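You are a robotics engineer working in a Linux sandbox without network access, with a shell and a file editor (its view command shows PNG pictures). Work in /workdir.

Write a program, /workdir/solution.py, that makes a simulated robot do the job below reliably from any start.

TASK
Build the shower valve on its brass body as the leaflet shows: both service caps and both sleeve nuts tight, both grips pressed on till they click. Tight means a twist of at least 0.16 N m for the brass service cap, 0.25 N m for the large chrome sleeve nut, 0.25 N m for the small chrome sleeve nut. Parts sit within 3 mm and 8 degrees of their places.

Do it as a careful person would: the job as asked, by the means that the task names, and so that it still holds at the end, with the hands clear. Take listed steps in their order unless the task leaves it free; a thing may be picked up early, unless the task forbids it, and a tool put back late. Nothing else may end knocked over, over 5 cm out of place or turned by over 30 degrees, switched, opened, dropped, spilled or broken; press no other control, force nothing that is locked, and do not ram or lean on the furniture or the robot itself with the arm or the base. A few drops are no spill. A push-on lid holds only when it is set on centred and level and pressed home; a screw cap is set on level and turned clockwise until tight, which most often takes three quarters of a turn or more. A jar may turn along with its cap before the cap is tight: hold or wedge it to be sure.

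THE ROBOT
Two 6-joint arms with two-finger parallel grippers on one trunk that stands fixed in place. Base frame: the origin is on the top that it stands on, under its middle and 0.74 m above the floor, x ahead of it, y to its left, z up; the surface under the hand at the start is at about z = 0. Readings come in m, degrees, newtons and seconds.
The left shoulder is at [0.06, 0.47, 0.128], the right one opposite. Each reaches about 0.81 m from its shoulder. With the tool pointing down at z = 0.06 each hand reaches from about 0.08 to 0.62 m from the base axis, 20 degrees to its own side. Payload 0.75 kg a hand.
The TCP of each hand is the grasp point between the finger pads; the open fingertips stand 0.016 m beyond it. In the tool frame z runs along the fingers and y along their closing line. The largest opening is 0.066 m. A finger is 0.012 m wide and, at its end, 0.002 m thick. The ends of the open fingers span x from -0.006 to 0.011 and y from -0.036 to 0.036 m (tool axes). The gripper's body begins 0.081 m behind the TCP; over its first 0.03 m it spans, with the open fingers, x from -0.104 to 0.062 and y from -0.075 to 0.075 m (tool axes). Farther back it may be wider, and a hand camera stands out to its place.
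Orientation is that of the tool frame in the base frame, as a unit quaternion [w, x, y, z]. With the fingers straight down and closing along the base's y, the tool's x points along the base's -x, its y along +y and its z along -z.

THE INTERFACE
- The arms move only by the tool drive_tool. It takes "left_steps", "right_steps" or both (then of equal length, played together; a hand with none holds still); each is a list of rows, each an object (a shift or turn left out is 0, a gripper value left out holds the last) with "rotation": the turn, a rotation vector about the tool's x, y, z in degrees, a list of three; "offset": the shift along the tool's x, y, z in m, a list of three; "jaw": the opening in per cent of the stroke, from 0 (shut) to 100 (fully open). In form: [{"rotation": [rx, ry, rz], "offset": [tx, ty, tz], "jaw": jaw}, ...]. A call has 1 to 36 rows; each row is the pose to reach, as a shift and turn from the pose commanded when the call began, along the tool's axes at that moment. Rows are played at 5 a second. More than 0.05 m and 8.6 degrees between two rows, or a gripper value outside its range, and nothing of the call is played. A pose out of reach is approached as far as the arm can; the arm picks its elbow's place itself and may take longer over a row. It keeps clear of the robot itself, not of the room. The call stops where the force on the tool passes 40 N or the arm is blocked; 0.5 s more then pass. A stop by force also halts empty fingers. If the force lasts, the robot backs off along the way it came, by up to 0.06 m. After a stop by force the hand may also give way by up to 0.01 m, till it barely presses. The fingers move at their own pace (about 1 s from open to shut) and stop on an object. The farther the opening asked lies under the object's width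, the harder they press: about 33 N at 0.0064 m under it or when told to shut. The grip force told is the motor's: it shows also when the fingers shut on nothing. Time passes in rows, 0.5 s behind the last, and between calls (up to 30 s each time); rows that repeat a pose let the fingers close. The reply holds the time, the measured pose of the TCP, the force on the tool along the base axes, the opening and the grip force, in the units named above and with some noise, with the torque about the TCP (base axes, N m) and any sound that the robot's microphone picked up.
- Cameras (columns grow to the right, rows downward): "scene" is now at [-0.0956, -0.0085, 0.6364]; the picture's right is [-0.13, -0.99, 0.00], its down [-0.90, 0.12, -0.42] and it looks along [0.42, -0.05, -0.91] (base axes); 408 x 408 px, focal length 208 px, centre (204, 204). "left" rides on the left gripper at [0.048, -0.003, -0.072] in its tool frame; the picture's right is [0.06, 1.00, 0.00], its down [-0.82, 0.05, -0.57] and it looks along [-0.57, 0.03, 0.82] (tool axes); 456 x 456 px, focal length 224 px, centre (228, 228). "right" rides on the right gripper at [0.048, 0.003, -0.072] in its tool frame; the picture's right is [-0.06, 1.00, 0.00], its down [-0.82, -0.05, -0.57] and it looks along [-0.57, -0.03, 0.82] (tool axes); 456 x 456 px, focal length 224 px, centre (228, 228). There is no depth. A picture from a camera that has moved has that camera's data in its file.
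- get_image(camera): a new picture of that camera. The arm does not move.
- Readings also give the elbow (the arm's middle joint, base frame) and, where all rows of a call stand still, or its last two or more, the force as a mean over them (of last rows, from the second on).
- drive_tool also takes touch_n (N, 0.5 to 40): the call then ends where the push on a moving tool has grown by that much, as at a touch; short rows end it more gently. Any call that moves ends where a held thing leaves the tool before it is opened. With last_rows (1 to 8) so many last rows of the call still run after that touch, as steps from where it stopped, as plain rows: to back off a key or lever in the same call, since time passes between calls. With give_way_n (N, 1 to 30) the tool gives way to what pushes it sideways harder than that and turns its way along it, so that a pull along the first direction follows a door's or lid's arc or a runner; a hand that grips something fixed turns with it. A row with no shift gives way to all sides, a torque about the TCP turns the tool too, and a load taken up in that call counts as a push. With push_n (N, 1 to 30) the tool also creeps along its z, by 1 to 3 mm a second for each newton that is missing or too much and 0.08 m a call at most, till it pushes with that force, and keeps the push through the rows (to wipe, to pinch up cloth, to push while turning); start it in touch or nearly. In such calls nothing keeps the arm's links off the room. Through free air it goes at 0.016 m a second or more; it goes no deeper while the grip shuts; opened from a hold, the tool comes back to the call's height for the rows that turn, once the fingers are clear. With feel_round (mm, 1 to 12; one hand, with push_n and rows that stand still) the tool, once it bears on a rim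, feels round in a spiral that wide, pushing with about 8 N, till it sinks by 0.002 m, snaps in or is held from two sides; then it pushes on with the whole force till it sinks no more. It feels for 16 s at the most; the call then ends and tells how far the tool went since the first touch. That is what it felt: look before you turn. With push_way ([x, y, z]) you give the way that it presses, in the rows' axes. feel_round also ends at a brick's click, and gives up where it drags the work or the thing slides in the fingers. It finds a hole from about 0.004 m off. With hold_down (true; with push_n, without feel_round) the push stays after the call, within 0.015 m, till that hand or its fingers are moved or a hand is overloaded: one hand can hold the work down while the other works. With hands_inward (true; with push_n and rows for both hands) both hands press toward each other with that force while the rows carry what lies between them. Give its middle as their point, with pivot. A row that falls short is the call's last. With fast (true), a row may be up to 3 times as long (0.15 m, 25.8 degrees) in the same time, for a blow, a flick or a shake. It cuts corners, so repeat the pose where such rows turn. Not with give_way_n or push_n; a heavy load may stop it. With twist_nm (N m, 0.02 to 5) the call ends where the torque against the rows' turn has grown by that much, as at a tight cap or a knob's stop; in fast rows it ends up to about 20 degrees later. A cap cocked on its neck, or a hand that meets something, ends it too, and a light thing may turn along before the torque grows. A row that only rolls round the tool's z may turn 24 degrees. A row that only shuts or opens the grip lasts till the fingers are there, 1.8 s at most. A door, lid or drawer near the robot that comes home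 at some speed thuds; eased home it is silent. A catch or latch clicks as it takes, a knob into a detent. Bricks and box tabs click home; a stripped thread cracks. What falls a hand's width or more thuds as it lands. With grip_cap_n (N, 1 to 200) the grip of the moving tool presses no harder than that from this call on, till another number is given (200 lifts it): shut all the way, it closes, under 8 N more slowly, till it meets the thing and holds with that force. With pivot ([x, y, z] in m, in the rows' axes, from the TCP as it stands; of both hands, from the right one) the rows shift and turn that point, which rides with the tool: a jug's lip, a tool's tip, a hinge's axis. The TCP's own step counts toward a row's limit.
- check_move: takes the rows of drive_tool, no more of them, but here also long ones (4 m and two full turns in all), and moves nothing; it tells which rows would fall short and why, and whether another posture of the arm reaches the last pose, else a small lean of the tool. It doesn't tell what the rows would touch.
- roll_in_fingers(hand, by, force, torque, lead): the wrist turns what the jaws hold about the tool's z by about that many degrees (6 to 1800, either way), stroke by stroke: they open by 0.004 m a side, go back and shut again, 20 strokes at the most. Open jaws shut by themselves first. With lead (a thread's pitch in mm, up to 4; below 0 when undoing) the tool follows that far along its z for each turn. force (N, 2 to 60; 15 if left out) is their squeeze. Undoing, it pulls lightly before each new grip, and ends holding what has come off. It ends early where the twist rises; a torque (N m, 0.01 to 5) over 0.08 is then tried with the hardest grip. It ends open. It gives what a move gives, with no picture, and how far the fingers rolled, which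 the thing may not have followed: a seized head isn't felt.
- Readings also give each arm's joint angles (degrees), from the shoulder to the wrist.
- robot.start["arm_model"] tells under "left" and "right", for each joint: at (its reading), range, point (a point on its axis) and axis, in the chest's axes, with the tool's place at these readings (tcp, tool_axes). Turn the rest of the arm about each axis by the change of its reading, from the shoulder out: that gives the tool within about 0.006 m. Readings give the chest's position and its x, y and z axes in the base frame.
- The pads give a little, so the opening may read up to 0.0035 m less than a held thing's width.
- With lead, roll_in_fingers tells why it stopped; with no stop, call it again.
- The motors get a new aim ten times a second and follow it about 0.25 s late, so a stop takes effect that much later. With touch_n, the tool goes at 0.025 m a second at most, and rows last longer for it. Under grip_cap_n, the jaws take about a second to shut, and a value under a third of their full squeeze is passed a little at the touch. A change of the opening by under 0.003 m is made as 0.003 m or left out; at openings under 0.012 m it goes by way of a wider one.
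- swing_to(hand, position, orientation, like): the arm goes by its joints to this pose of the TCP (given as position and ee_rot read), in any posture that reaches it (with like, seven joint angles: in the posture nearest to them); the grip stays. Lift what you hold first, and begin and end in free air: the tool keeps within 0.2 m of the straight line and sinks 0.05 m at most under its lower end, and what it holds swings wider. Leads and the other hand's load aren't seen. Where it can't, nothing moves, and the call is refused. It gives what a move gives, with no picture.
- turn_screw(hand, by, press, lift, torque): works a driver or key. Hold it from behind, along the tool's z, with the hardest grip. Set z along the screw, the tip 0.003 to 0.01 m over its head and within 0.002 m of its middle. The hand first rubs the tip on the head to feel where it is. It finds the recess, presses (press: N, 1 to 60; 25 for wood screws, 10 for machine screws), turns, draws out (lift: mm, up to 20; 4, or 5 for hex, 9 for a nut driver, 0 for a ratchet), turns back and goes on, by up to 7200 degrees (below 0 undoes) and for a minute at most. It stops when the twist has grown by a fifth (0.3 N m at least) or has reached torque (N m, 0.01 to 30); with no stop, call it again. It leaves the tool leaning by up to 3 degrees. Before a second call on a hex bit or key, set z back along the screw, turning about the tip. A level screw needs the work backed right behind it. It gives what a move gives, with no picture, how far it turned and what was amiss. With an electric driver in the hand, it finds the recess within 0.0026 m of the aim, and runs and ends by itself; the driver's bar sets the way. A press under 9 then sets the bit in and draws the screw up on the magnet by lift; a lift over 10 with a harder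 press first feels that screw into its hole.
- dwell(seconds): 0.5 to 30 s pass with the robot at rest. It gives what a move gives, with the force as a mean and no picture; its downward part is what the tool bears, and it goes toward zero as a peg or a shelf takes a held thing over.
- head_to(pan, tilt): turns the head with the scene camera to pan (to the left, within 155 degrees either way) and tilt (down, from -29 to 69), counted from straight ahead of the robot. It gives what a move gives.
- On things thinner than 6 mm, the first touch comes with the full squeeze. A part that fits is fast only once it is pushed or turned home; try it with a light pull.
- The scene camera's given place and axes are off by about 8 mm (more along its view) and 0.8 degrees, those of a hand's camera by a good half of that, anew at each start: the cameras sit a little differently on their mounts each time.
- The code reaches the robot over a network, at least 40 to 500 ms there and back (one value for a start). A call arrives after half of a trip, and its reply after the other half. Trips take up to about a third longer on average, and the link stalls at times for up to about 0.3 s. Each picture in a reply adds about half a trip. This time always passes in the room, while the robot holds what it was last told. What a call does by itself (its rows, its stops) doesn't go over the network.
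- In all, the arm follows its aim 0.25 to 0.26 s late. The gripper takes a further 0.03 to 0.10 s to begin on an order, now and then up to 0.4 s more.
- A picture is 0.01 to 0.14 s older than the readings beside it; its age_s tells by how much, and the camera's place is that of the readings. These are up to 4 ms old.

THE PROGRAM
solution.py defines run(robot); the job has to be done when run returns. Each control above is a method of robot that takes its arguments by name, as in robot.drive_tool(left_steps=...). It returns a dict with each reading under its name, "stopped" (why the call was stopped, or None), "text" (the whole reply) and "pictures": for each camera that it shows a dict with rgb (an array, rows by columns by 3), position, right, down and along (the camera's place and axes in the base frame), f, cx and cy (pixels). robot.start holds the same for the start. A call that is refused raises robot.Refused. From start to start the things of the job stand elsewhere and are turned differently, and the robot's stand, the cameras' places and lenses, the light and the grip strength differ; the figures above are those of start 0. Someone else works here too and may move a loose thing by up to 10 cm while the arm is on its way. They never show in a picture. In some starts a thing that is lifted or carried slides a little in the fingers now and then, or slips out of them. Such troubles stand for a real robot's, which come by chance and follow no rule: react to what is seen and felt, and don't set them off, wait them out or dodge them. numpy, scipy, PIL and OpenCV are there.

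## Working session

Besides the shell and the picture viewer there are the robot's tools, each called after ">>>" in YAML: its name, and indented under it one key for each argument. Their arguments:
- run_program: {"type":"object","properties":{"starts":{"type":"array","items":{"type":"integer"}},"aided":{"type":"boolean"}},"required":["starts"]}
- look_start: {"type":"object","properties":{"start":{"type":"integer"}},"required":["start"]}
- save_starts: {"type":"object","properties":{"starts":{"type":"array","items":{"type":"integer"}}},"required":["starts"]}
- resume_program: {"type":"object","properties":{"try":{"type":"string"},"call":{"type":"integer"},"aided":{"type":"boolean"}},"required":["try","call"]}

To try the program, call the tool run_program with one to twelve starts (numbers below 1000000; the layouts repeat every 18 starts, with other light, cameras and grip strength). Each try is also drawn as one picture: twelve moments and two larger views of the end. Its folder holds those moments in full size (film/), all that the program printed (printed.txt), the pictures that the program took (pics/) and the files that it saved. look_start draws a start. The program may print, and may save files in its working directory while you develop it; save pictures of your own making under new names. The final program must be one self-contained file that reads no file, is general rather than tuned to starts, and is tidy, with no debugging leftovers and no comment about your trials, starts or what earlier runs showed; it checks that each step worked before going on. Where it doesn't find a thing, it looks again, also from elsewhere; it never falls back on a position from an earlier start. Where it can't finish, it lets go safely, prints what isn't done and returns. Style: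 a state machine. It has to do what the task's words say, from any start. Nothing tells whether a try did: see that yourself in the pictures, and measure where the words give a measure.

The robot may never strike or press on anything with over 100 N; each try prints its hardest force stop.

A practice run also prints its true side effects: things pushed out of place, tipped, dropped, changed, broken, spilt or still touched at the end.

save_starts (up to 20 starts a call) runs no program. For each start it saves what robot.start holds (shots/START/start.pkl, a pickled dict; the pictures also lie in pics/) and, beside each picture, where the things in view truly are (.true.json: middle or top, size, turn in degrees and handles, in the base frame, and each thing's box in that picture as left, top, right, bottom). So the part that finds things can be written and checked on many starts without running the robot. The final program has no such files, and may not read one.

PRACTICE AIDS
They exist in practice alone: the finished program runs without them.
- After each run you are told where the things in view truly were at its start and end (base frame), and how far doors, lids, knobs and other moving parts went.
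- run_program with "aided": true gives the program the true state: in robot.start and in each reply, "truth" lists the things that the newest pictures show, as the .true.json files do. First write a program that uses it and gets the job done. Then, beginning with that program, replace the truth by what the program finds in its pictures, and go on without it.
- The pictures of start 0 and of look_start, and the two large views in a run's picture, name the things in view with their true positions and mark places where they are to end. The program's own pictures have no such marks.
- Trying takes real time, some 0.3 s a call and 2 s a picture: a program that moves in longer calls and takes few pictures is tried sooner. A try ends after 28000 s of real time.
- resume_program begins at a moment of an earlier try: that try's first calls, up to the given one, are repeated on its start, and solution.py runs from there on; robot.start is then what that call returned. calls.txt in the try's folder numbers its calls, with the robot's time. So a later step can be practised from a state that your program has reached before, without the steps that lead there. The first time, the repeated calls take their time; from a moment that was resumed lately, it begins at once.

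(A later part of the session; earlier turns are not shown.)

```bash
cd /workdir; cat src/i_job.py src/dev_base.py src/dev_job.py src/dev_skip.py mk.sh lib.py
```

```text
# --------------------------------------------------------------------------
# The job as a state machine. Each state does its work and names the next.
# --------------------------------------------------------------------------

MAX_SETBACKS, MAX_SEARCHES, MAX_RELAYS = 14, 3, 8
LOOK_HEIGHT = TALLEST_LOOSE + 12 * MM
PAD = np.array([PAD_X, 0, 10 * MM])
GRASP_PLAY = np.array([4, 3, 2.5]) * MM
FINGERTIPS = TIP_CORNERS.mean(0)


class Job(Cell):
    def __init__(self, robot):
        super().__init__(robot)
        self.steps = [(KINDS[name], port) for name, port in LEAFLET_STEPS]
        self.arm = self.part = self.grip = self.held = None
        self.begin_step()

    def begin_step(self):
        self.setbacks = self.searches = self.relays = 0
        self.failures = Counter()
        self.last_place = self.placed = None
        self.relay = self.home = False
        self.turned = 0.0
        self.scene.least_gap = TIGHT_GAP

    @property
    def kind(self):
        return self.steps[0][0]

    @property
    def port(self):
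        return self.steps[0][1]

    @property
    def handling(self):
        return HANDLING[self.kind.name]

    def run(self):
        state = self.survey
        while state is not None:
            try:
                state = state()
            except (Trouble, self.robot.Refused) as trouble:
                print(f"{state.__name__} ({self.kind.name if self.steps else 'end'}): {trouble}")
                self.setbacks += 1
                going_on = self.steps and self.setbacks <= MAX_SETBACKS and self.searches < MAX_SEARCHES
                state = self.recover if going_on else self.give_up

    def rise(self, height):
        """Takes the working hand straight up until its fingertips are at a height."""
        arm, end = self.active, above(self.active.tool, height)
        if end[2, 3] > arm.tool[2, 3] + 2 * MM:
            arm.go(line(arm.tool, arm.nearest(arm.terms(end)), 6 * MM))

    # ---- finding

    def survey(self):
        self.find_body()
        shots = [(arm, picture) for arm in self.arms for picture in [*self.calibrate(arm), *self.sweep(arm)]]
        self.calibration.refine()
        scene, pictures = self.scene, [picture for _, picture in shots]
        scene.body = self.calibration.body
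        for arm, picture in shots:
            arm.place_camera(picture)
        leaflet = locate_leaflet(pictures, scene.leaflet, (35 * MM, 35 * MM, 4 * DEG))
        scene.leaflet = scene.leaflet if leaflet is None else leaflet
        scene.take_in(pictures)
        self.arm = self.active
        return self.choose

    def wanted(self):
        return [part for part in self.scene.loose if part.kind is self.kind and part.belief > LIKELY]

    def choose(self):
        """Picks the part, the hand and the grip for the step."""
        plans = [(*plan_fetch(self.scene, part, self.port, self.failures), part) for part in self.wanted()]
        if not plans:
            return self.search
        _, arm, grip, self.relay, self.part = min(plans, key=lambda plan: min(plan[0], 999) - 100 * plan[4].belief)
        self.last_place = self.part.middle
        if not self.part.studied and (arm is None or not self.scene.on_mat(self.part)):
            return self.study
        if arm is None:
            self.scene.least_gap = max(self.scene.least_gap - MM, -3 * MM)
            raise Trouble("no hand can take it")
        self.arm, self.grip = arm, grip
        return self.approach

    def search(self):
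        """Looks for a part where it was last, and then everywhere."""
        for pictures in self.look_round(self.last_place, self.searches):
            self.scene.take_in(pictures, self.kind)
            if self.wanted():
                return self.choose
        self.searches += 1
        raise Trouble("it was not found")

    def study(self):
        """Looks at a part from several sides, to learn how it lies."""
        pictures = self.look_at(self.part.middle)
        self.scene.take_in(pictures, self.kind)
        for part in self.wanted():
            if norm(part.middle - self.part.middle) < 30 * MM:
                self.scene.refine(pictures, part)
                part.studied = True
        self.relays += 1
        if self.relays > MAX_RELAYS:
            raise Trouble("it cannot be made out how it lies")
        return self.choose

    def confirm(self):
        """Looks at the chosen part from near and takes its place from that picture."""
        scene, picture = self.scene, self.look(self.arm)
        seen = examine(picture, self.part, TABLE_SIGMA if scene.on_mat(self.part) else NEAR_SIGMA)
        scene.take_in([picture], None if seen and seen.score > SURE else self.kind)
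        same = [part for part in scene.loose if part.repeats(seen or self.part)]
        if seen is None or seen.score < UNLIKE or not same:
            self.part.studied = False
            raise Trouble("it is not where it was")
        self.part = same[0]
        self.part.pose = seen.pose

    # ---- fetching

    def stance(self):
        tool = pick_stance(self.scene, self.arm, self.part, self.grip)[1]
        if tool is None:
            raise Trouble("there is no room to take it")
        return tool

    def approach(self):
        """Brings the hand over the part."""
        self.failures[self.grip] += 1
        over = above(self.stance(), max(LOOK_HEIGHT, self.part.top + HOVER_GAP))
        self.travel(self.arm, self.arm.nearest(self.arm.terms(over)))
        self.confirm()
        return self.grasp

    def grasp(self):
        arm, grip, tool = self.arm, self.grip, self.stance()
        hover, middle = above(tool, self.part.top + HOVER_GAP), self.part.middle
        arm.jaw = grip.opening
        arm.go(eased([arm.tool] + arm.path(arm.tool, hover)))
        arm.creep(hover, tool, legs=4)
        self.confirm()
        tool[:3, 3] += self.part.middle - middle
        miss = apply(inverse(arm.tool) @ tool, PAD) - PAD
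        if (np.abs(miss) > GRASP_PLAY).any():
            raise Trouble(f"the fingers are {norm(miss) / MM:.0f} mm off")
        arm.set_jaw(0)
        self.scene.remove(self.part)
        if not grip.holds(arm):
            raise Trouble("the fingers did not close on it")
        offset = difference(inverse(arm.tool) @ tool, pose()) * [1, 0, 1, 0, 1, 0]
        self.held = Part(self.kind, nudged(pose(), offset) @ inverse(grip.tool))
        self.failures[grip] -= 1
        self.rise(max(self.part.top, self.part.top - self.part.bottom + self.scene.floor(middle)) + HOVER_GAP)
        return self.put_down if self.relay else self.carry

    def put_down(self):
        """Puts the held part on the mat, as nearly upright as the grip allows, to take it anew."""
        arm, held, put = self.arm, self.held, self.grip.put
        tool = plan_relay(self.scene, arm, held, self.grip, self.port)
        if tool is None:
            raise Trouble("there is no room to put it down")
        self.travel(arm, arm.nearest(arm.terms(raised(tool, LOOK_HEIGHT))), held)
        start, end = raised(tool, 25 * MM), raised(tool, 7 * MM)
        arm.go(eased([arm.tool] + arm.path(arm.tool, start)))
        arm.creep(start, end, held.middle)
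        descent = Descent(arm, end, held.middle)
        descent.sink(put.middle[2] - 8 * MM, LIGHT_FORCE)
        self.let_go(descent)
        axis = (arm.tool @ held.pose)[:3, 2]
        frame = pose(descent.place * [1, 1, 0], rot_z(np.arctan2(axis[1], axis[0])))
        part = Part(self.kind, frame @ self.kind.resting(self.kind.tilts[put.way]))
        self.scene.add(part)
        self.rise(put.top + HOVER_GAP)
        self.relays += 1
        if self.relays > MAX_RELAYS:
            raise Trouble("it has been put down too often")
        return self.choose

    def let_go(self, descent):
        descent.ease()
        self.arm.set_jaw(self.grip.opening)
        self.held = None

    def carry(self):
        """Brings the held part over its port."""
        tool = port_stance(self.scene, self.arm, self.port, self.grip, self.held)[1]
        if tool is None:
            self.failures[self.grip] += 1
            return self.put_down
        self.travel(self.arm, raised(tool, stack_top(self.scene, self.port) + 16 * MM - self.handling.rest), self.held)
        return self.set_on

    # ---- fitting

    def sight_port(self):
        """A picture, and the port's pose in it as the working arm reckons poses."""
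        picture = self.look(self.arm)
        return picture, self.arm.tool @ picture.mount @ inverse(picture.camera) @ self.scene.port(self.port)

    def clicked(self):
        return self.handling.clicks and "snap" in self.arm.heard

    def set_on(self):
        """Lowers the held part into or onto its port and presses it in as far as it goes."""
        arm, handling, foot = self.arm, self.handling, self.held.pose[:3, 3]
        port = self.sight_port()[1]
        start, end = (carrying(arm.tool, self.held, raised(port, height))
                      for height in (stack_top(self.scene, self.port) + 16 * MM, handling.touch + 4.5 * MM))
        self.placed = Part(self.kind, raised(self.scene.port(self.port), handling.touch))
        arm.heard, self.turned = "", 0.0
        arm.creep(start, end, foot, legs=5)
        descent = Descent(arm, end, foot)
        descent.enter(handling.entered)
        descent.sink(handling.rest - 8 * MM, handling.push_force, self.clicked)
        if not self.grip.holds(arm):
            raise Trouble("it left the fingers")
        if descent.height > handling.safe:
            raise Trouble("it caught on the rim")
        self.home = self.clicked() if handling.clicks else descent.height < handling.seat + 3 * MM and handling.push_force < 20
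        self.let_go(descent)
        self.rise(max(descent.height, handling.rest) + self.kind.height + HOVER_GAP)
        return self.inspect

    def inspect(self):
        """Checks in a picture that the part is on its port."""
        picture = self.sight_port()[0]
        height = seen_on_port(picture, self.scene, self.port, self.placed)
        if height is None:
            self.placed = None
            self.last_place = self.scene.port(self.port)[:3, 3]
            raise Trouble("it is not on its port")
        self.placed.pose[2, 3] = height
        if self.handling.torque:
            return self.tighten
        return self.next_step if self.home else self.press

    def come_onto(self, tool, opening, point):
        """Brings the empty hand down into a pose on the placed part. Gives that pose, corrected by sight."""
        arm, top = self.arm, max(self.placed.top, stack_top(self.scene, self.port)) + HOVER_GAP
        self.travel(arm, arm.nearest(arm.terms(above(tool, top))), jaw=opening)
        tool = nudged(tool, np.r_[(self.sight_port()[1] - self.scene.port(self.port))[:3, 3], 0, 0, 0])
        arm.creep(above(tool, top), tool, point, legs=5)
        return tool

    def press(self):
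        """Presses the placed part home with the fingertips."""
        handling, part = self.handling, self.placed
        tips = part.pose @ pose((handling.push_height + 7 * MM) * UP, rot_y(np.pi))
        tools = [frame @ pose(-FINGERTIPS) for frame in all_round(tips)]
        _, tool, self.arm = min(((*best_stance(self.scene, arm, tools, handling.push_opening, part.top + HOVER_GAP, [self.port]), arm)
                                 for arm in self.arms), key=lambda stance: stance[0])
        if tool is None:
            raise Trouble("there is no room to press it")
        self.arm.heard = ""
        descent = Descent(self.arm, self.come_onto(tool, handling.push_opening, FINGERTIPS), FINGERTIPS)
        descent.sink(handling.seat + handling.push_height - 8 * MM, handling.push_force + 3, self.clicked, FIRM_READING)
        proud = descent.height - handling.push_height - handling.seat
        descent.ease()
        self.rise(part.top + HOVER_GAP)
        if not (self.clicked() or abs(proud) < (1.5 * MM if handling.clicks and not self.setbacks else 4 * MM) and proud < 2.5 * MM):
            raise Trouble(f"it stands {proud / MM:.1f} mm above its seat")
        self.home = True
        return self.inspect

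    def tighten(self):
        """Screws the placed cap or nut down until it is tight."""
        handling = self.handling
        sunk = THREAD_PITCH * min(self.turned / (2 * np.pi), 3)
        place = self.placed.pose[:3, 3] * [1, 1, 0] + (handling.rest - sunk + handling.tip + FINGERTIP) * UP
        arm = self.arm = min(self.arms, key=lambda arm: arm.radius(place))
        opening = min(handling.width + 2 * FINGER_GAP, FULL_OPENING)
        tool = self.come_onto(arm.facing(place, -ROLL_LIMIT), opening, np.zeros(3))
        screwing = Screwing(arm, tool[:3, 3], handling, opening, self.turned)
        try:
            twist = screwing.tighten()
        finally:
            self.turned = screwing.turned
        self.rise(self.placed.top + HOVER_GAP)
        if twist < handling.torque + TWIST_MARGIN:
            raise Trouble(f"it is not tight after {self.turned / DEG:.0f} degrees")
        print(f"{self.kind.name}: tight with {twist:.2f} N m after {self.turned / DEG:.0f} degrees")
        return self.next_step

    def next_step(self):
        self.placed.pose[2, 3] = self.handling.seat
        self.scene.stacks[self.port].append(self.placed)
        self.scene.unfitted[self.kind] -= 1
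        self.steps.pop(0)
        self.begin_step()
        return self.choose if self.steps else self.finish

    def finish(self):
        self.park()
        print("The valve is built.")

    # ---- setbacks

    def recover(self):
        """Gets the hand clear and goes on from where the part is now."""
        arm = self.active
        if self.arm is None:
            return self.survey
        holding = self.held is not None and self.grip.holds(self.arm)
        if self.held is not None and not holding:
            self.last_place, self.held = self.arm.tool[:3, 3], None
        if arm is not None:
            if not holding and arm.jaw == 0:
                arm.set_jaw(min(max(self.grip.opening, arm.opening + FINGER_GAP), FULL_OPENING))
            self.rise(LOOK_HEIGHT if self.placed is None else self.placed.top + HOVER_GAP + holding * self.handling.tip)
        if holding:
            relay, self.placed = self.relay or self.placed is not None, None
            return self.put_down if relay else self.carry
        if self.placed is None:
            return self.choose
        self.failures[self.placed] += 1
        return self.inspect if self.failures[self.placed] < 3 else self.take_off

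    def take_off(self):
        """Counts a part that will not go home as loose again, so that it is fetched anew."""
        part, self.placed, self.home = self.placed, None, False
        part.studied = True
        self.scene.add(part)
        return self.choose

    def give_up(self):
        """Puts down what is held, clears the hands and tells what is not done."""
        with suppress(Trouble, self.robot.Refused):
            if self.held is not None and self.grip.holds(self.arm):
                self.put_down()
        with suppress(Trouble, self.robot.Refused):
            if self.held is not None:
                descent = Descent(self.arm, self.arm.tool, self.held.middle)
                descent.sink(0, LIGHT_FORCE)
                self.let_go(descent)
            if self.active is not None:
                self.rise(LOOK_HEIGHT + 60 * MM)
            self.park()
        print("Not done:", ", ".join(f"{kind.name} ({port} port)" for kind, port in self.steps) or "clearing the hands")


def run(robot):
    Job(robot).run()

import pickle, time, io, os
np.set_printoptions(precision=2,suppress=True,linewidth=200)
LOG=[]; MOVES=[]
G=globals()
class P(pickle.Pickler):
    def persistent_id(self,o):
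        if o is G.get('ROBOT'): return 'ROBOT'
        if isinstance(o,type) and G.get(o.__name__) is o and o.__module__==__name__: return 'class:'+o.__name__
        for table in ('KINDS','PORTS'):
            for k,v in G.get(table,{}).items():
                if v is o: return table+':'+k
        if callable(o) and getattr(o,'__name__','')=='<lambda>': return 'none:'
class U(pickle.Unpickler):
    def persistent_load(self,p):
        if p=='ROBOT': return G.get('ROBOT')
        a,b=p.split(':'); return None if a=='none' else G[b] if a=='class' else G[a][b]
def dump(o,path):
    with open(path,'wb') as f: P(f).dump(o)
def load(path):
    with open(path,'rb') as f: return U(f).load()
def small(pic):
    return dict({k:v for k,v in pic.__dict__.items() if k in('level','tint','size','focal','centre','camera','joints','opening','mount')},rgb=np.clip(pic.rgb,0,255).round().astype(np.uint8))
def big(d):
    p=Picture.__new__(Picture); p.__dict__.update(d); p.rgb=d['rgb'].astype(np.float32)
    if 'level' not in d: p.level=float(np.median(p.rgb[is_mat(p.rgb)][:,2]))
    if 'mount' in d: p.fingers=finger_mask(p,2)
    return p
def keep(arm,pic,tag,**kw):
    LOG.append(dict(side=arm.side,tag=tag,pic=small(pic),truth=getattr(pic,'truth',None),t=getattr(pic,'t',None),**kw))
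NAME={"mesh strainer":"strainer","green check valve":"check valve","brass service cap":"service cap","large chrome sleeve nut":"large nut","small chrome sleeve nut":"small nut","red stop ring":"stop ring"}
def kind_of(t): return KINDS.get(NAME.get(t['name'],t['name']))
class Spy:
    def __init__(s,r): s.r=r; s.start=r.start; s.Refused=r.Refused; s.truth=r.start.get('truth'); s.t=r.start.get('time_s',0); s.n=0
    def __getattr__(s,n):
        def f(**k):
            a=getattr(s.r,n)(**k); s.n+=1
            if a.get('truth'): s.truth=a['truth']
            s.t=a.get('time_s',s.t)
            return a
        return f
_look=Arm.look
def look(self):
    p=_look(self); p.truth=ROBOT.truth; p.t=ROBOT.t; return p
Arm.look=look
_follow=Arm.follow
def follow(self,poses,force=0.0,**o):
    r=_follow(self,poses,force,**o); a=self.reply
    MOVES.append(dict(side=self.side,goal=self.joints_for(poses[-1]),cmd=solve_joints(self.command,self.shoulder),q=self.joints,way=self.lead,trim=self.trim.copy(),target=poses[-1],push=np.ravel(force)[-1],F=a.get(self.side+'_mean force',a[self.side+'_force']),T=a[self.side+'_torque'],stopped=r,t=a['time_s'],opts=o,n=len(poses),tool=self.tool,opening=self.opening))
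    if r and 'torque grew' not in r: print('STOP',ROBOT.t,r[:70])
    return r
Arm.follow=follow
# dev hooks: log every state, picture and move; snapshot at each state for resume
EVENTS=[]
def note(*a):
    EVENTS.append(' '.join([f'{ROBOT.t:.0f}s #{ROBOT.n}']+[f'{x:.2f}' if isinstance(x,float) else str(x) for x in a]))
_clook=Cell.look
def clook(self,arm,*a,**k):
    p=_clook(self,arm,*a,**k); j=self
    keep(arm,p,G.get('STATE'),model=arm.tool@arm.mount,kind=j.steps and j.kind.name,port=j.steps and j.port,held=j.held and j.held.pose.copy(),part=j.part and j.part.pose.copy(),body=j.scene.body,n=ROBOT.n,stack=[(q.kind.name,q.pose.copy()) for q in j.scene.stacks[j.port]] if j.steps else [])
    if G.get('STATE') not in('survey','approach') and p.truth and j.steps:
        c=[t for t in p.truth if kind_of(t) is j.kind]
        if c:
            t=min(c,key=lambda t:norm(np.array(t['centre'])-arm.tool[:3,3])); W=pose(np.r_[np.round((j.scene.body[:2,3]-[0.005,0])/0.05)*0.05+[0.005,0],0])@inverse(j.scene.body)@p.camera@inverse(p.mount)
            note('   truth',t['centre'],'tilt',t['tilt'],'foot',t['foot_top_z'][0]*1000,'yaw',t['yaw'],*(['inhand',((apply(inverse(W),t['centre'])-j.held.middle)/MM).round(1),'tilt %.1f'%(np.arccos(min(1,(W@j.held.pose)[2,2]))/DEG)] if j.held else []))
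    return p
Cell.look=clook
_move=Descent.move
def move(self,poses):
    f=self.force; r=_move(self,poses); o=apply(self.tool,self.point); d=(self.place-o)/MM; a=self.arm; s=(self.aim-o)/MM
    note(f'      F{f:.0f} z{self.height/MM:.1f} xy{d[0]:.1f},{d[1]:.1f} aim{s[0]:.1f},{s[1]:.1f},{self.aim[2]/MM:.1f} read{a.reply[a.side+"_force"]}',r or '',a.heard); return r
Descent.move=move
_roll=Screwing.roll_to
def roll_to(self,end,step,force,**o):
    r=_roll(self,end,step,force,**o); a=self.arm; note(f'      roll{self.roll/DEG:.1f} aim{self.aim/DEG:.1f} T{self.twist:.2f} op{a.opening/MM:.1f} miss',((a.tool[:3,3]-self.place)/MM).round(1),'STOP' if r else '',a.heard); return r
Screwing.roll_to=roll_to
def wrap(name):
    f=getattr(Job,name)
    def g(self):
        G['STATE']=name
        if name!='survey': os.makedirs('snap',exist_ok=True); dump(self,f'snap/{ROBOT.n}.pkl')
        note(name,self.steps and self.kind.name,self.arm and self.arm.side,*([f'tilt {np.arccos(min(1,-self.grip[2,2]))/DEG:.0f} r {self.arm.radius(self.part.middle):.2f} relay {self.relay}'] if name=='approach' else []))
        try: return f(self)
        except Trouble as e: note('!!',e); raise
    g.__name__=name; setattr(Job,name,g)
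for name in STATES if 'STATES' in G else [n for n,f in Job.__dict__.items() if callable(f) and not n.startswith('_') and n!='run' and f.__code__.co_argcount==1 and not getattr(f,'helper',0) and n in 'survey choose approach grasp carry align set_on inspect tighten press next_step recover search put_down give_up final_check'.split()]: wrap(name)
def run(robot):
    G['ROBOT']=Spy(robot); t0=time.process_time(); job=None
    try:
        if G.get('RESUME'):
            path,state=RESUME; job=load(path); ROBOT.n=int(os.path.basename(path)[:-4]); job.robot=ROBOT
            job.survey=getattr(job,state)
        else: job=Job(ROBOT)
        job.run()
    finally:
        print('left',len(job.steps),'t',ROBOT.t,'calls',ROBOT.n,'pics',len(LOG),'cpu',round(time.process_time()-t0))
        open('events.txt','w').write('\n'.join(EVENTS)+'\n'); dump(dict(log=LOG,moves=MOVES,body=job.scene.body),'log.pkl')
def job_run(self):
    state = self.survey
    while state is not None:
        try:
            state = state()
        except Trouble as trouble:
            print(f"{self.kind.name}, {state.__name__}: {trouble}")
            self.setbacks += 1
            state = self.recover
            if self.setbacks > 3 or self.searches >= 3:
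                print('SKIP'); note('SKIP')
                if self.held is not None: return
                self.scene.unfitted[self.kind] -= 1
                state = self.next_step
Job.run = job_run
cd /workdir; cat src/[a-z]_*.py src/dev_base.py "$@" > solution.py; python3 -m py_compile solution.py
import glob,sys
from mont import montage
for f in sorted(glob.glob('/workdir/src/[a-z]_*.py')): exec(compile(open(f).read(),f,'exec'))
exec(open('/workdir/src/dev_base.py').read())
def bgr(p): 
    r=p['rgb'] if isinstance(p,dict) else p.rgb
    return np.ascontiguousarray(np.clip(r,0,255).astype(np.uint8)[...,::-1])
def crop(p,point,half,scale,camera=None):
    c=p.project(np.array(point,float),camera); 
    M=np.array([[scale,0,(half-c[0])*scale],[0,scale,(half-c[1])*scale]])
    im=cv2.warpAffine(bgr(p),M,(2*half*scale,2*half*scale),flags=cv2.INTER_CUBIC)
    return im,(lambda px:np.asarray(px)@M[:,:2].T+M[:,2])
def dots(im,px,col=(0,255,255),r=1):
    for q in np.asarray(px).reshape(-1,2):
        if np.isfinite(q).all() and abs(q).max()<1e4: cv2.circle(im,(int(q[0]*16),int(q[1]*16)),int(r*16),col,-1,cv2.LINE_AA,4)
def show_fit(p,kind,part,half=60,scale=4,flip=True,found=True):
    im,f=crop(p,apply(part,[0,0,kind.height/2]),half,scale)
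    im=cv2.convertScaleAbs(im,alpha=1.3)
    pts,px,nn,cc=part_edges(p,kind,part); dots(im,f(px),(0,255,255),1)
    if found and hasattr(p,'debug'): dots(im,f(p.debug[0]),(255,0,255),1)
    return np.ascontiguousarray(im[::-1,::-1]) if flip else im
class FakeRobot:
    def __init__(s,n): s.start=pickle.load(open(f'/workdir/shots/{n}/start.pkl','rb'))
```

```bash
cd /workdir; cat cv.py; cat tt.py; cat t15.py; cat t7.py; ls runs | tail -30; ls runs/025_start2
```

```text
# crops around a named thing (truth) : RUN name t0 t1 [half scale cols]
from lib import *
ims=[]
for spec in sys.argv[1].split(';'):
    run,name,a,b=spec.split(','); D=load(f'runs/{run}/log.pkl')
    for e in D['log']:
        if float(a)<=e['t']<=float(b):
            for t in e['truth'] or []:
                if name in t['name']:
                    p=big(e['pic']); c=np.array(t['centre']); px=p.project(c); d=norm(c-p.camera[:3,3])
                    if p.shows(px,10) and d<0.45 and (c-p.camera[:3,3])@p.camera[:3,2]>0.03:
                        h=int(sys.argv[2]); im,f=crop(p,c,h,int(sys.argv[3])); im=np.ascontiguousarray(cv2.convertScaleAbs(im,alpha=1.2)[::-1,::-1]); cv2.putText(im,f"{e['t']:.0f} {e['side'][0]} {d:.2f}",(3,12),0,0.4,(0,255,255)); ims.append(im)
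montage(ims[:int(sys.argv[5]) if len(sys.argv)>5 else 24],int(sys.argv[4]),'v/cv.png')
from lib import *
D=load(sys.argv[1]+'/log.pkl')
last={}
for e in D['log']:
    for t in e['truth'] or []:
        if sys.argv[2] in t['name']:
            print(round(e['t']),e['tag'],e['side'],t['centre'],t['tilt'],t['yaw'])
from lib import *
from t13 import scene_of
def report(sc,truth,off,tag):
    T=[Part(kind_of(t),pose(off(t['centre']))) for t in truth if kind_of(t)]; out=[]
    for p in sc.loose:
        d=min([norm(t.middle-p.middle) for t in T if t.kind is p.kind]+[9]); out.append(f'{p.kind.name[:7]} {p.belief:.2f}'+(f' OFF{d/MM:.0f}' if d>0.004 else ''))
    rest=[f'{c.kind.name[:7]} {c.belief:.2f}' for c in sc.candidates if c not in sc.loose and not any(c.overlaps(p) for p in sc.loose)][:3]
    print(tag,len(sc.loose),len(sc.candidates),', '.join(out),'|',rest)
for s in (4,6,2,13):
    D=load(f'runs/022_start{s}/log.pkl'); sc,off=scene_of(D); holder,leaf=sc.holder,sc.leaflet; sc.holder=None
    P=[big(e['pic']) for e in D['log'] if e['tag']!='hover']; t0=time.time()
    sc.leaflet=locate_leaflet(P,D['leaflet'],(0.035,0.035,4*DEG)); t1=time.time()
    print('leaflet',apply(inverse(D['leaflet']),leaf[:3,3])[:2]/MM,'->',apply(inverse(sc.leaflet),leaf[:3,3])[:2]/MM,np.arctan2(sc.leaflet[1,0],sc.leaflet[0,0])/DEG)
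    sc.take_in(P); print('holder',difference(sc.holder,holder)[[0,1,5]]/[MM,MM,DEG],'t',round(t1-t0,1),round(time.time()-t1,1))
    report(sc,D['seen'],off,s)
    seen=list(D['seen'])
    for e in D['log']:
        if e['tag']=='hover': sc.take_in([big(e['pic'])]); seen+=e['truth']
    report(sc,seen,off,'  after')
exec(open('/workdir/lib.py').read())
import re
L=pickle.load(open('layouts.pkl','rb'))
for n in range(18):
    r=FakeRobot(n); arms=[Arm(r,'left'),Arm(r,'right')]; sc=Scene(arms)
    pic=Picture(r.start['pictures']['scene']); b=locate_board(pic)
    if b is None: print(n,'no board'); continue
    sc.body=b
    for t in L[n]:
        k=kind_of(t); c=np.array(t['centre'])*[1,1,0]
        if k: sc.loose.append(Part(k,pose(c)))
        elif 'holder' in t['name']: sc.holder=pose(c,rot_z(t['yaw']*DEG))
        else: sc.leaflet=pose(c,rot_z((t['yaw']+90)*DEG))@pose([-0.097,0,0])
    out=[]; t0=time.time()
    for name,port in LEAFLET_STEPS:
        c=[p for p in sc.loose if p.kind.name==name]
        if c:
            plans=[(plan_fetch(sc,p,port),p) for p in c]; (cost,arm,grip,relay),p=min(plans,key=lambda x:x[0][0])
            out.append(f'{name[:2]}{name.split()[-1][0]}:'+(f'{arm.side[0]}{np.degrees(np.arctan2(grip[0,2],-grip[2,2])):.0f}/{cost:.0f}{"R" if relay else ""}' if arm else 'NONE'))
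            sc.loose.remove(p)
        sc.stacks[port].append(Part(KINDS[name],raised(sc.port(port),HANDLING[name].seat)))
    print(n,b[:2,3],' '.join(out),f'{time.time()-t0:.0f}s')
013_start0
014_start0
015_start0
016_start0
017_start0
018_start4
018_start6
019_start4
020_start4
021_start4
022_start13
022_start2
022_start4
022_start6
023_start2
024_start0
024_start3
024_start6
025_start1
025_start10
025_start11
025_start12
025_start13
025_start14
025_start17
025_start2
025_start4
025_start5
025_start7
025_start8
calls.txt
events.txt
film
film.png
log.pkl
pics
printed.txt
snap
solution.py
```

```bash
cd /workdir; python3 cv.py "025_start2,small chrome,923,1000;025_start14,flow cart,686,760;024_start6,check valve,282,330" 36 4 6 30
```

```text
(no output)
```

View /workdir/v/cv.png

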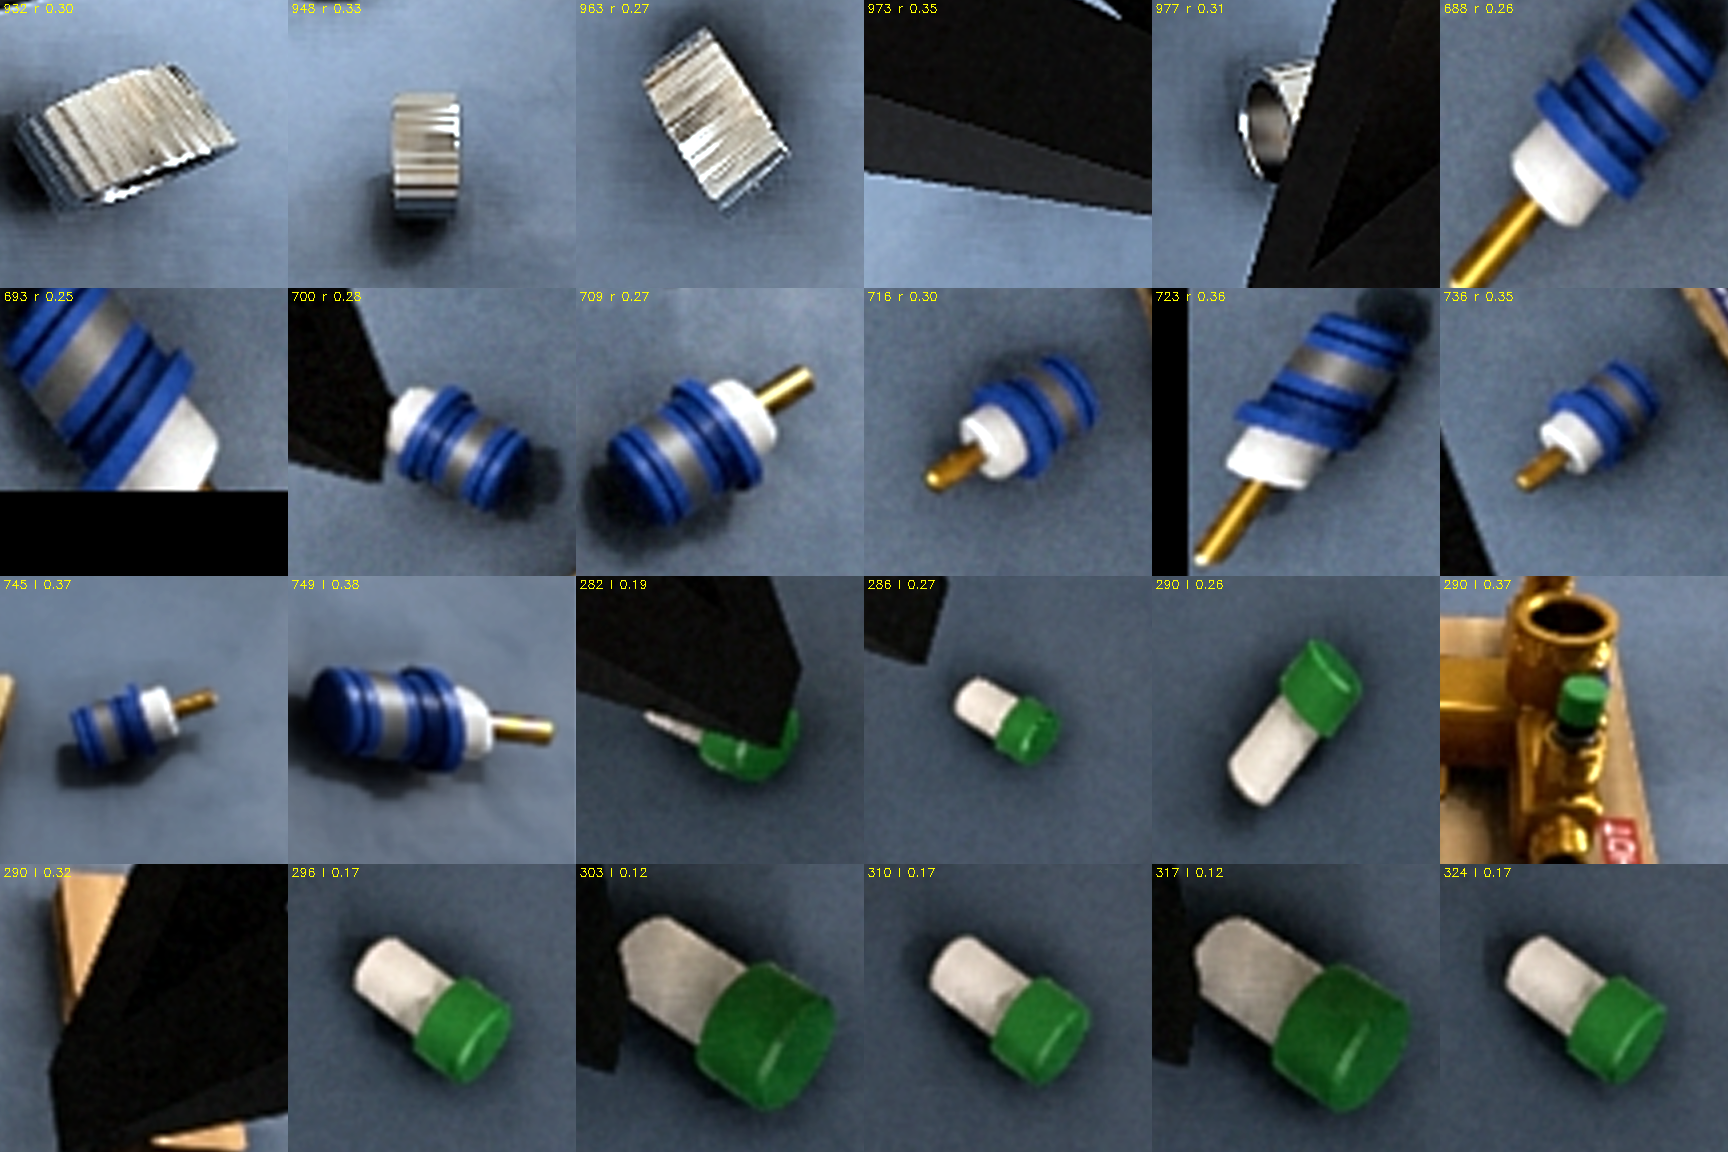

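```bash
cd /workdir; for r in 025_start14 025_start1 025_start4; do echo $r; grep -n -A32 "tighten small" runs/$r/events.txt | cut -c1-70 | head -34; done 2>/dev/null | head -80; python3 cv.py "025_start1,stop ring,900,1200;025_start7,stop ring,0,1200" 40 4 6 18
```

```text
025_start14
343:1036s #589 tighten small nut right
344-1048s #592    truth [0.34, 0.0, 0.07] tilt 0 foot 59.00 yaw -141.0
345-1062s #599       roll144.4 aim145.0 T0.06 op43.1 miss [ 1.2  0.3 -
346-1063s #600       roll144.4 aim145.0 T0.07 op43.1 miss [ 1.2  0.3 -
347-1068s #602       roll-160.2 aim-160.0 T-0.02 op58.3 miss [ 1.2  1.
348-1076s #605       roll144.5 aim145.0 T0.07 op42.8 miss [ 0.9  0.6 -
349-1077s #606       roll144.5 aim145.0 T0.07 op42.8 miss [ 0.9  0.6 -
350-1083s #608       roll-160.1 aim-160.0 T-0.02 op58.9 miss [ 0.7 -0.
351-1093s #611       roll144.6 aim145.0 T0.09 op41.8 miss [ 0.9  0.5 -
352-1094s #612       roll144.6 aim145.0 T0.06 op41.8 miss [ 0.9  0.5 -
353-1100s #614       roll-160.2 aim-160.0 T0.00 op58.0 miss [ 0.1  1.6
354-1104s #617       roll-144.9 aim-144.5 T0.09 op41.8 miss [ 1.4  1.1
355-1110s #618       roll-5.5 aim-5.5 T-0.28 op41.8 miss [ 1.7 -0.2 -5
356-1112s #619       roll-5.3 aim-4.3 T0.20 op41.8 miss [ 1.7 -0.2 -5.
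357-1113s #620       roll-4.6 aim-3.1 T0.31 op41.8 miss [ 1.6 -0.  -5.
358-1114s #621       roll-3.4 aim-1.9 T0.30 op41.8 miss [ 1.5  0.1 -5.
359-1115s #622       roll-2.2 aim-0.7 T0.35 op41.8 miss [ 1.5  0.1 -5.
360-1116s #623       roll-0.9 aim0.5 T0.38 op41.8 miss [ 1.5  0.1 -5.1
361-1118s #624       roll-0.2 aim1.7 T0.36 op41.8 miss [ 1.5  0.1 -5.1
362-1119s #625       roll0.9 aim2.9 T0.37 op41.8 miss [ 1.5  0.1 -5.1]
363-1120s #626       roll2.2 aim4.1 T0.38 op41.8 miss [ 1.5  0.1 -5.1]
364-1121s #627       roll3.0 aim5.3 T0.41 op41.8 miss [ 1.4  0.1 -5.1]
365-1122s #628       roll4.6 aim6.5 T0.37 op41.8 miss [ 1.4  0.1 -5.1]
366-1124s #629       roll5.6 aim7.7 T0.37 op41.8 miss [ 1.4  0.1 -5.1]
367-1125s #630       roll6.7 aim8.9 T0.38 op41.8 miss [ 1.4  0.1 -5.2]
368-1126s #631       roll6.8 aim7.0 T0.09 op41.8 miss [ 1.4  0.2 -5.1]
369-1129s #634    truth [0.34, 0.0, 0.065] tilt 0 foot 54.00 yaw -141.
370-1129s #634 next_step small nut left
371-1129s #634 choose stop ring left
372-1129s #634 approach stop ring left tilt 8 r 0.15 relay False
373-1134s #636 grasp stop ring left
374-1141s #642    truth [0.118, 0.333, 0.005] tilt 0 foot 0.00 yaw 154
375-1143s #644    truth [0.117, 0.332, 0.005] tilt 0 foot 0.00 yaw 153
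025_start1
306:1035s #519 tighten small nut left
307-1043s #521    truth [0.39, 0.05, 0.069] tilt 0 foot 58.00 yaw 58.0
308-1061s #528       roll144.8 aim145.0 T0.08 op41.8 miss [ 0.7  0.1 -
309-1062s #529       roll144.8 aim145.0 T0.04 op41.8 miss [ 0.7  0.1 -
310-1069s #531       roll-159.8 aim-160.0 T-0.02 op58.0 miss [-0.5  1.
311-1080s #534       roll144.9 aim145.0 T0.06 op41.8 miss [ 0.7  0.1 -
312-1081s #535       roll144.9 aim145.0 T0.04 op41.8 miss [ 0.7  0.1 -
313-1087s #537       roll-160.0 aim-160.0 T0.01 op58.0 miss [-0.5  0.3
314-1098s #540       roll145.0 aim145.0 T0.06 op41.8 miss [-0.6  0.5 -
315-1099s #541       roll145.0 aim145.0 T0.07 op41.8 miss [-0.6  0.5 -
316-1106s #543       roll-159.8 aim-160.0 T-0.03 op58.0 miss [-0.1 -0.
317-1110s #546       roll-145.1 aim-144.8 T0.04 op42.2 miss [ 1.2  0.5
318-1118s #547       roll20.0 aim20.0 T-0.40 op41.8 miss [ 1.5  0.3 -3
319-1120s #548       roll20.0 aim21.2 T0.16 op41.8 miss [ 1.4  0.4 -3.
320-1121s #549       roll20.4 aim22.4 T0.34 op41.8 miss [ 1.3  0.5 -3.
321-1123s #550       roll20.7 aim23.6 T0.45 op41.8 miss [ 1.3  0.5 -3.
322-1124s #551       roll20.8 aim21.0 T0.03 op41.8 miss [ 1.3  0.6 -3.
323-1128s #554    truth [0.39, 0.05, 0.065] tilt 0 foot 54.00 yaw 63.0
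324-1128s #554 next_step small nut left
325-1128s #554 choose stop ring left
326-1128s #554 approach stop ring left tilt 0 r 0.34 relay False
327-1133s #556 grasp stop ring left
328-1142s #562    truth [0.177, 0.155, 0.005] tilt 0 foot 0.00 yaw 14.
329-1144s #564    truth [0.177, 0.155, 0.005] tilt 0 foot 0.00 yaw 14.
330-1147s #565 carry stop ring left
331-1150s #566 set_on stop ring left
332-1150s #567    truth [0.303, 0.05, 0.134] tilt 1 foot 129.00 yaw 25
333-1160s #573       F0 z93.3 xy-0.0,-1.5 aim0.0,0.0,91.4 read[0.3, -1
334-1162s #574       F0 z91.2 xy-0.0,-1.2 aim0.0,0.0,89.3 read[-1.5, 0
335-1163s #575       F0 z89.8 xy0.5,-2.1 aim0.0,0.0,87.2 read[0.6, -1.
336-1165s #576       F0 z89.7 xy0.5,-2.3 aim0.0,0.0,85.8 read[2.5, -3.
337-1166s #577       F3 z89.4 xy0.7,-2.5 aim0.0,0.0,85.7 read[0.6, -1.
338-1168s #578       F3 z89.3 xy0.7,-2.5 aim0.0,0.7,85.7 read[0.5, 0.5
025_start4
311:934s #536 tighten small nut right
312-946s #539    truth [0.39, 0.05, 0.07] tilt 0 foot 59.00 yaw -64.00
313-962s #546       roll144.8 aim145.0 T0.08 op42.2 miss [ 1.6  0.2 -1
314-963s #547       roll144.8 aim145.0 T0.02 op42.2 miss [ 1.6  0.2 -1
315-969s #549       roll-159.9 aim-160.0 T-0.03 op58.3 miss [-0.9  0.6
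316-978s #552       roll144.7 aim145.0 T0.10 op43.0 miss [-1.2  1.1 -5
317-979s #553       roll144.7 aim145.0 T0.07 op43.0 miss [-1.2  1.1 -5
318-984s #555       roll-159.9 aim-160.0 T-0.01 op58.8 miss [-0.3 -0.1
319-993s #558       roll144.9 aim145.0 T0.12 op43.2 miss [-0.3  0.8 -4
320-994s #559       roll144.9 aim145.0 T0.09 op43.2 miss [-0.3  0.8 -4
321-1000s #561       roll-159.8 aim-160.0 T-0.01 op58.3 miss [-0.4  0.
```

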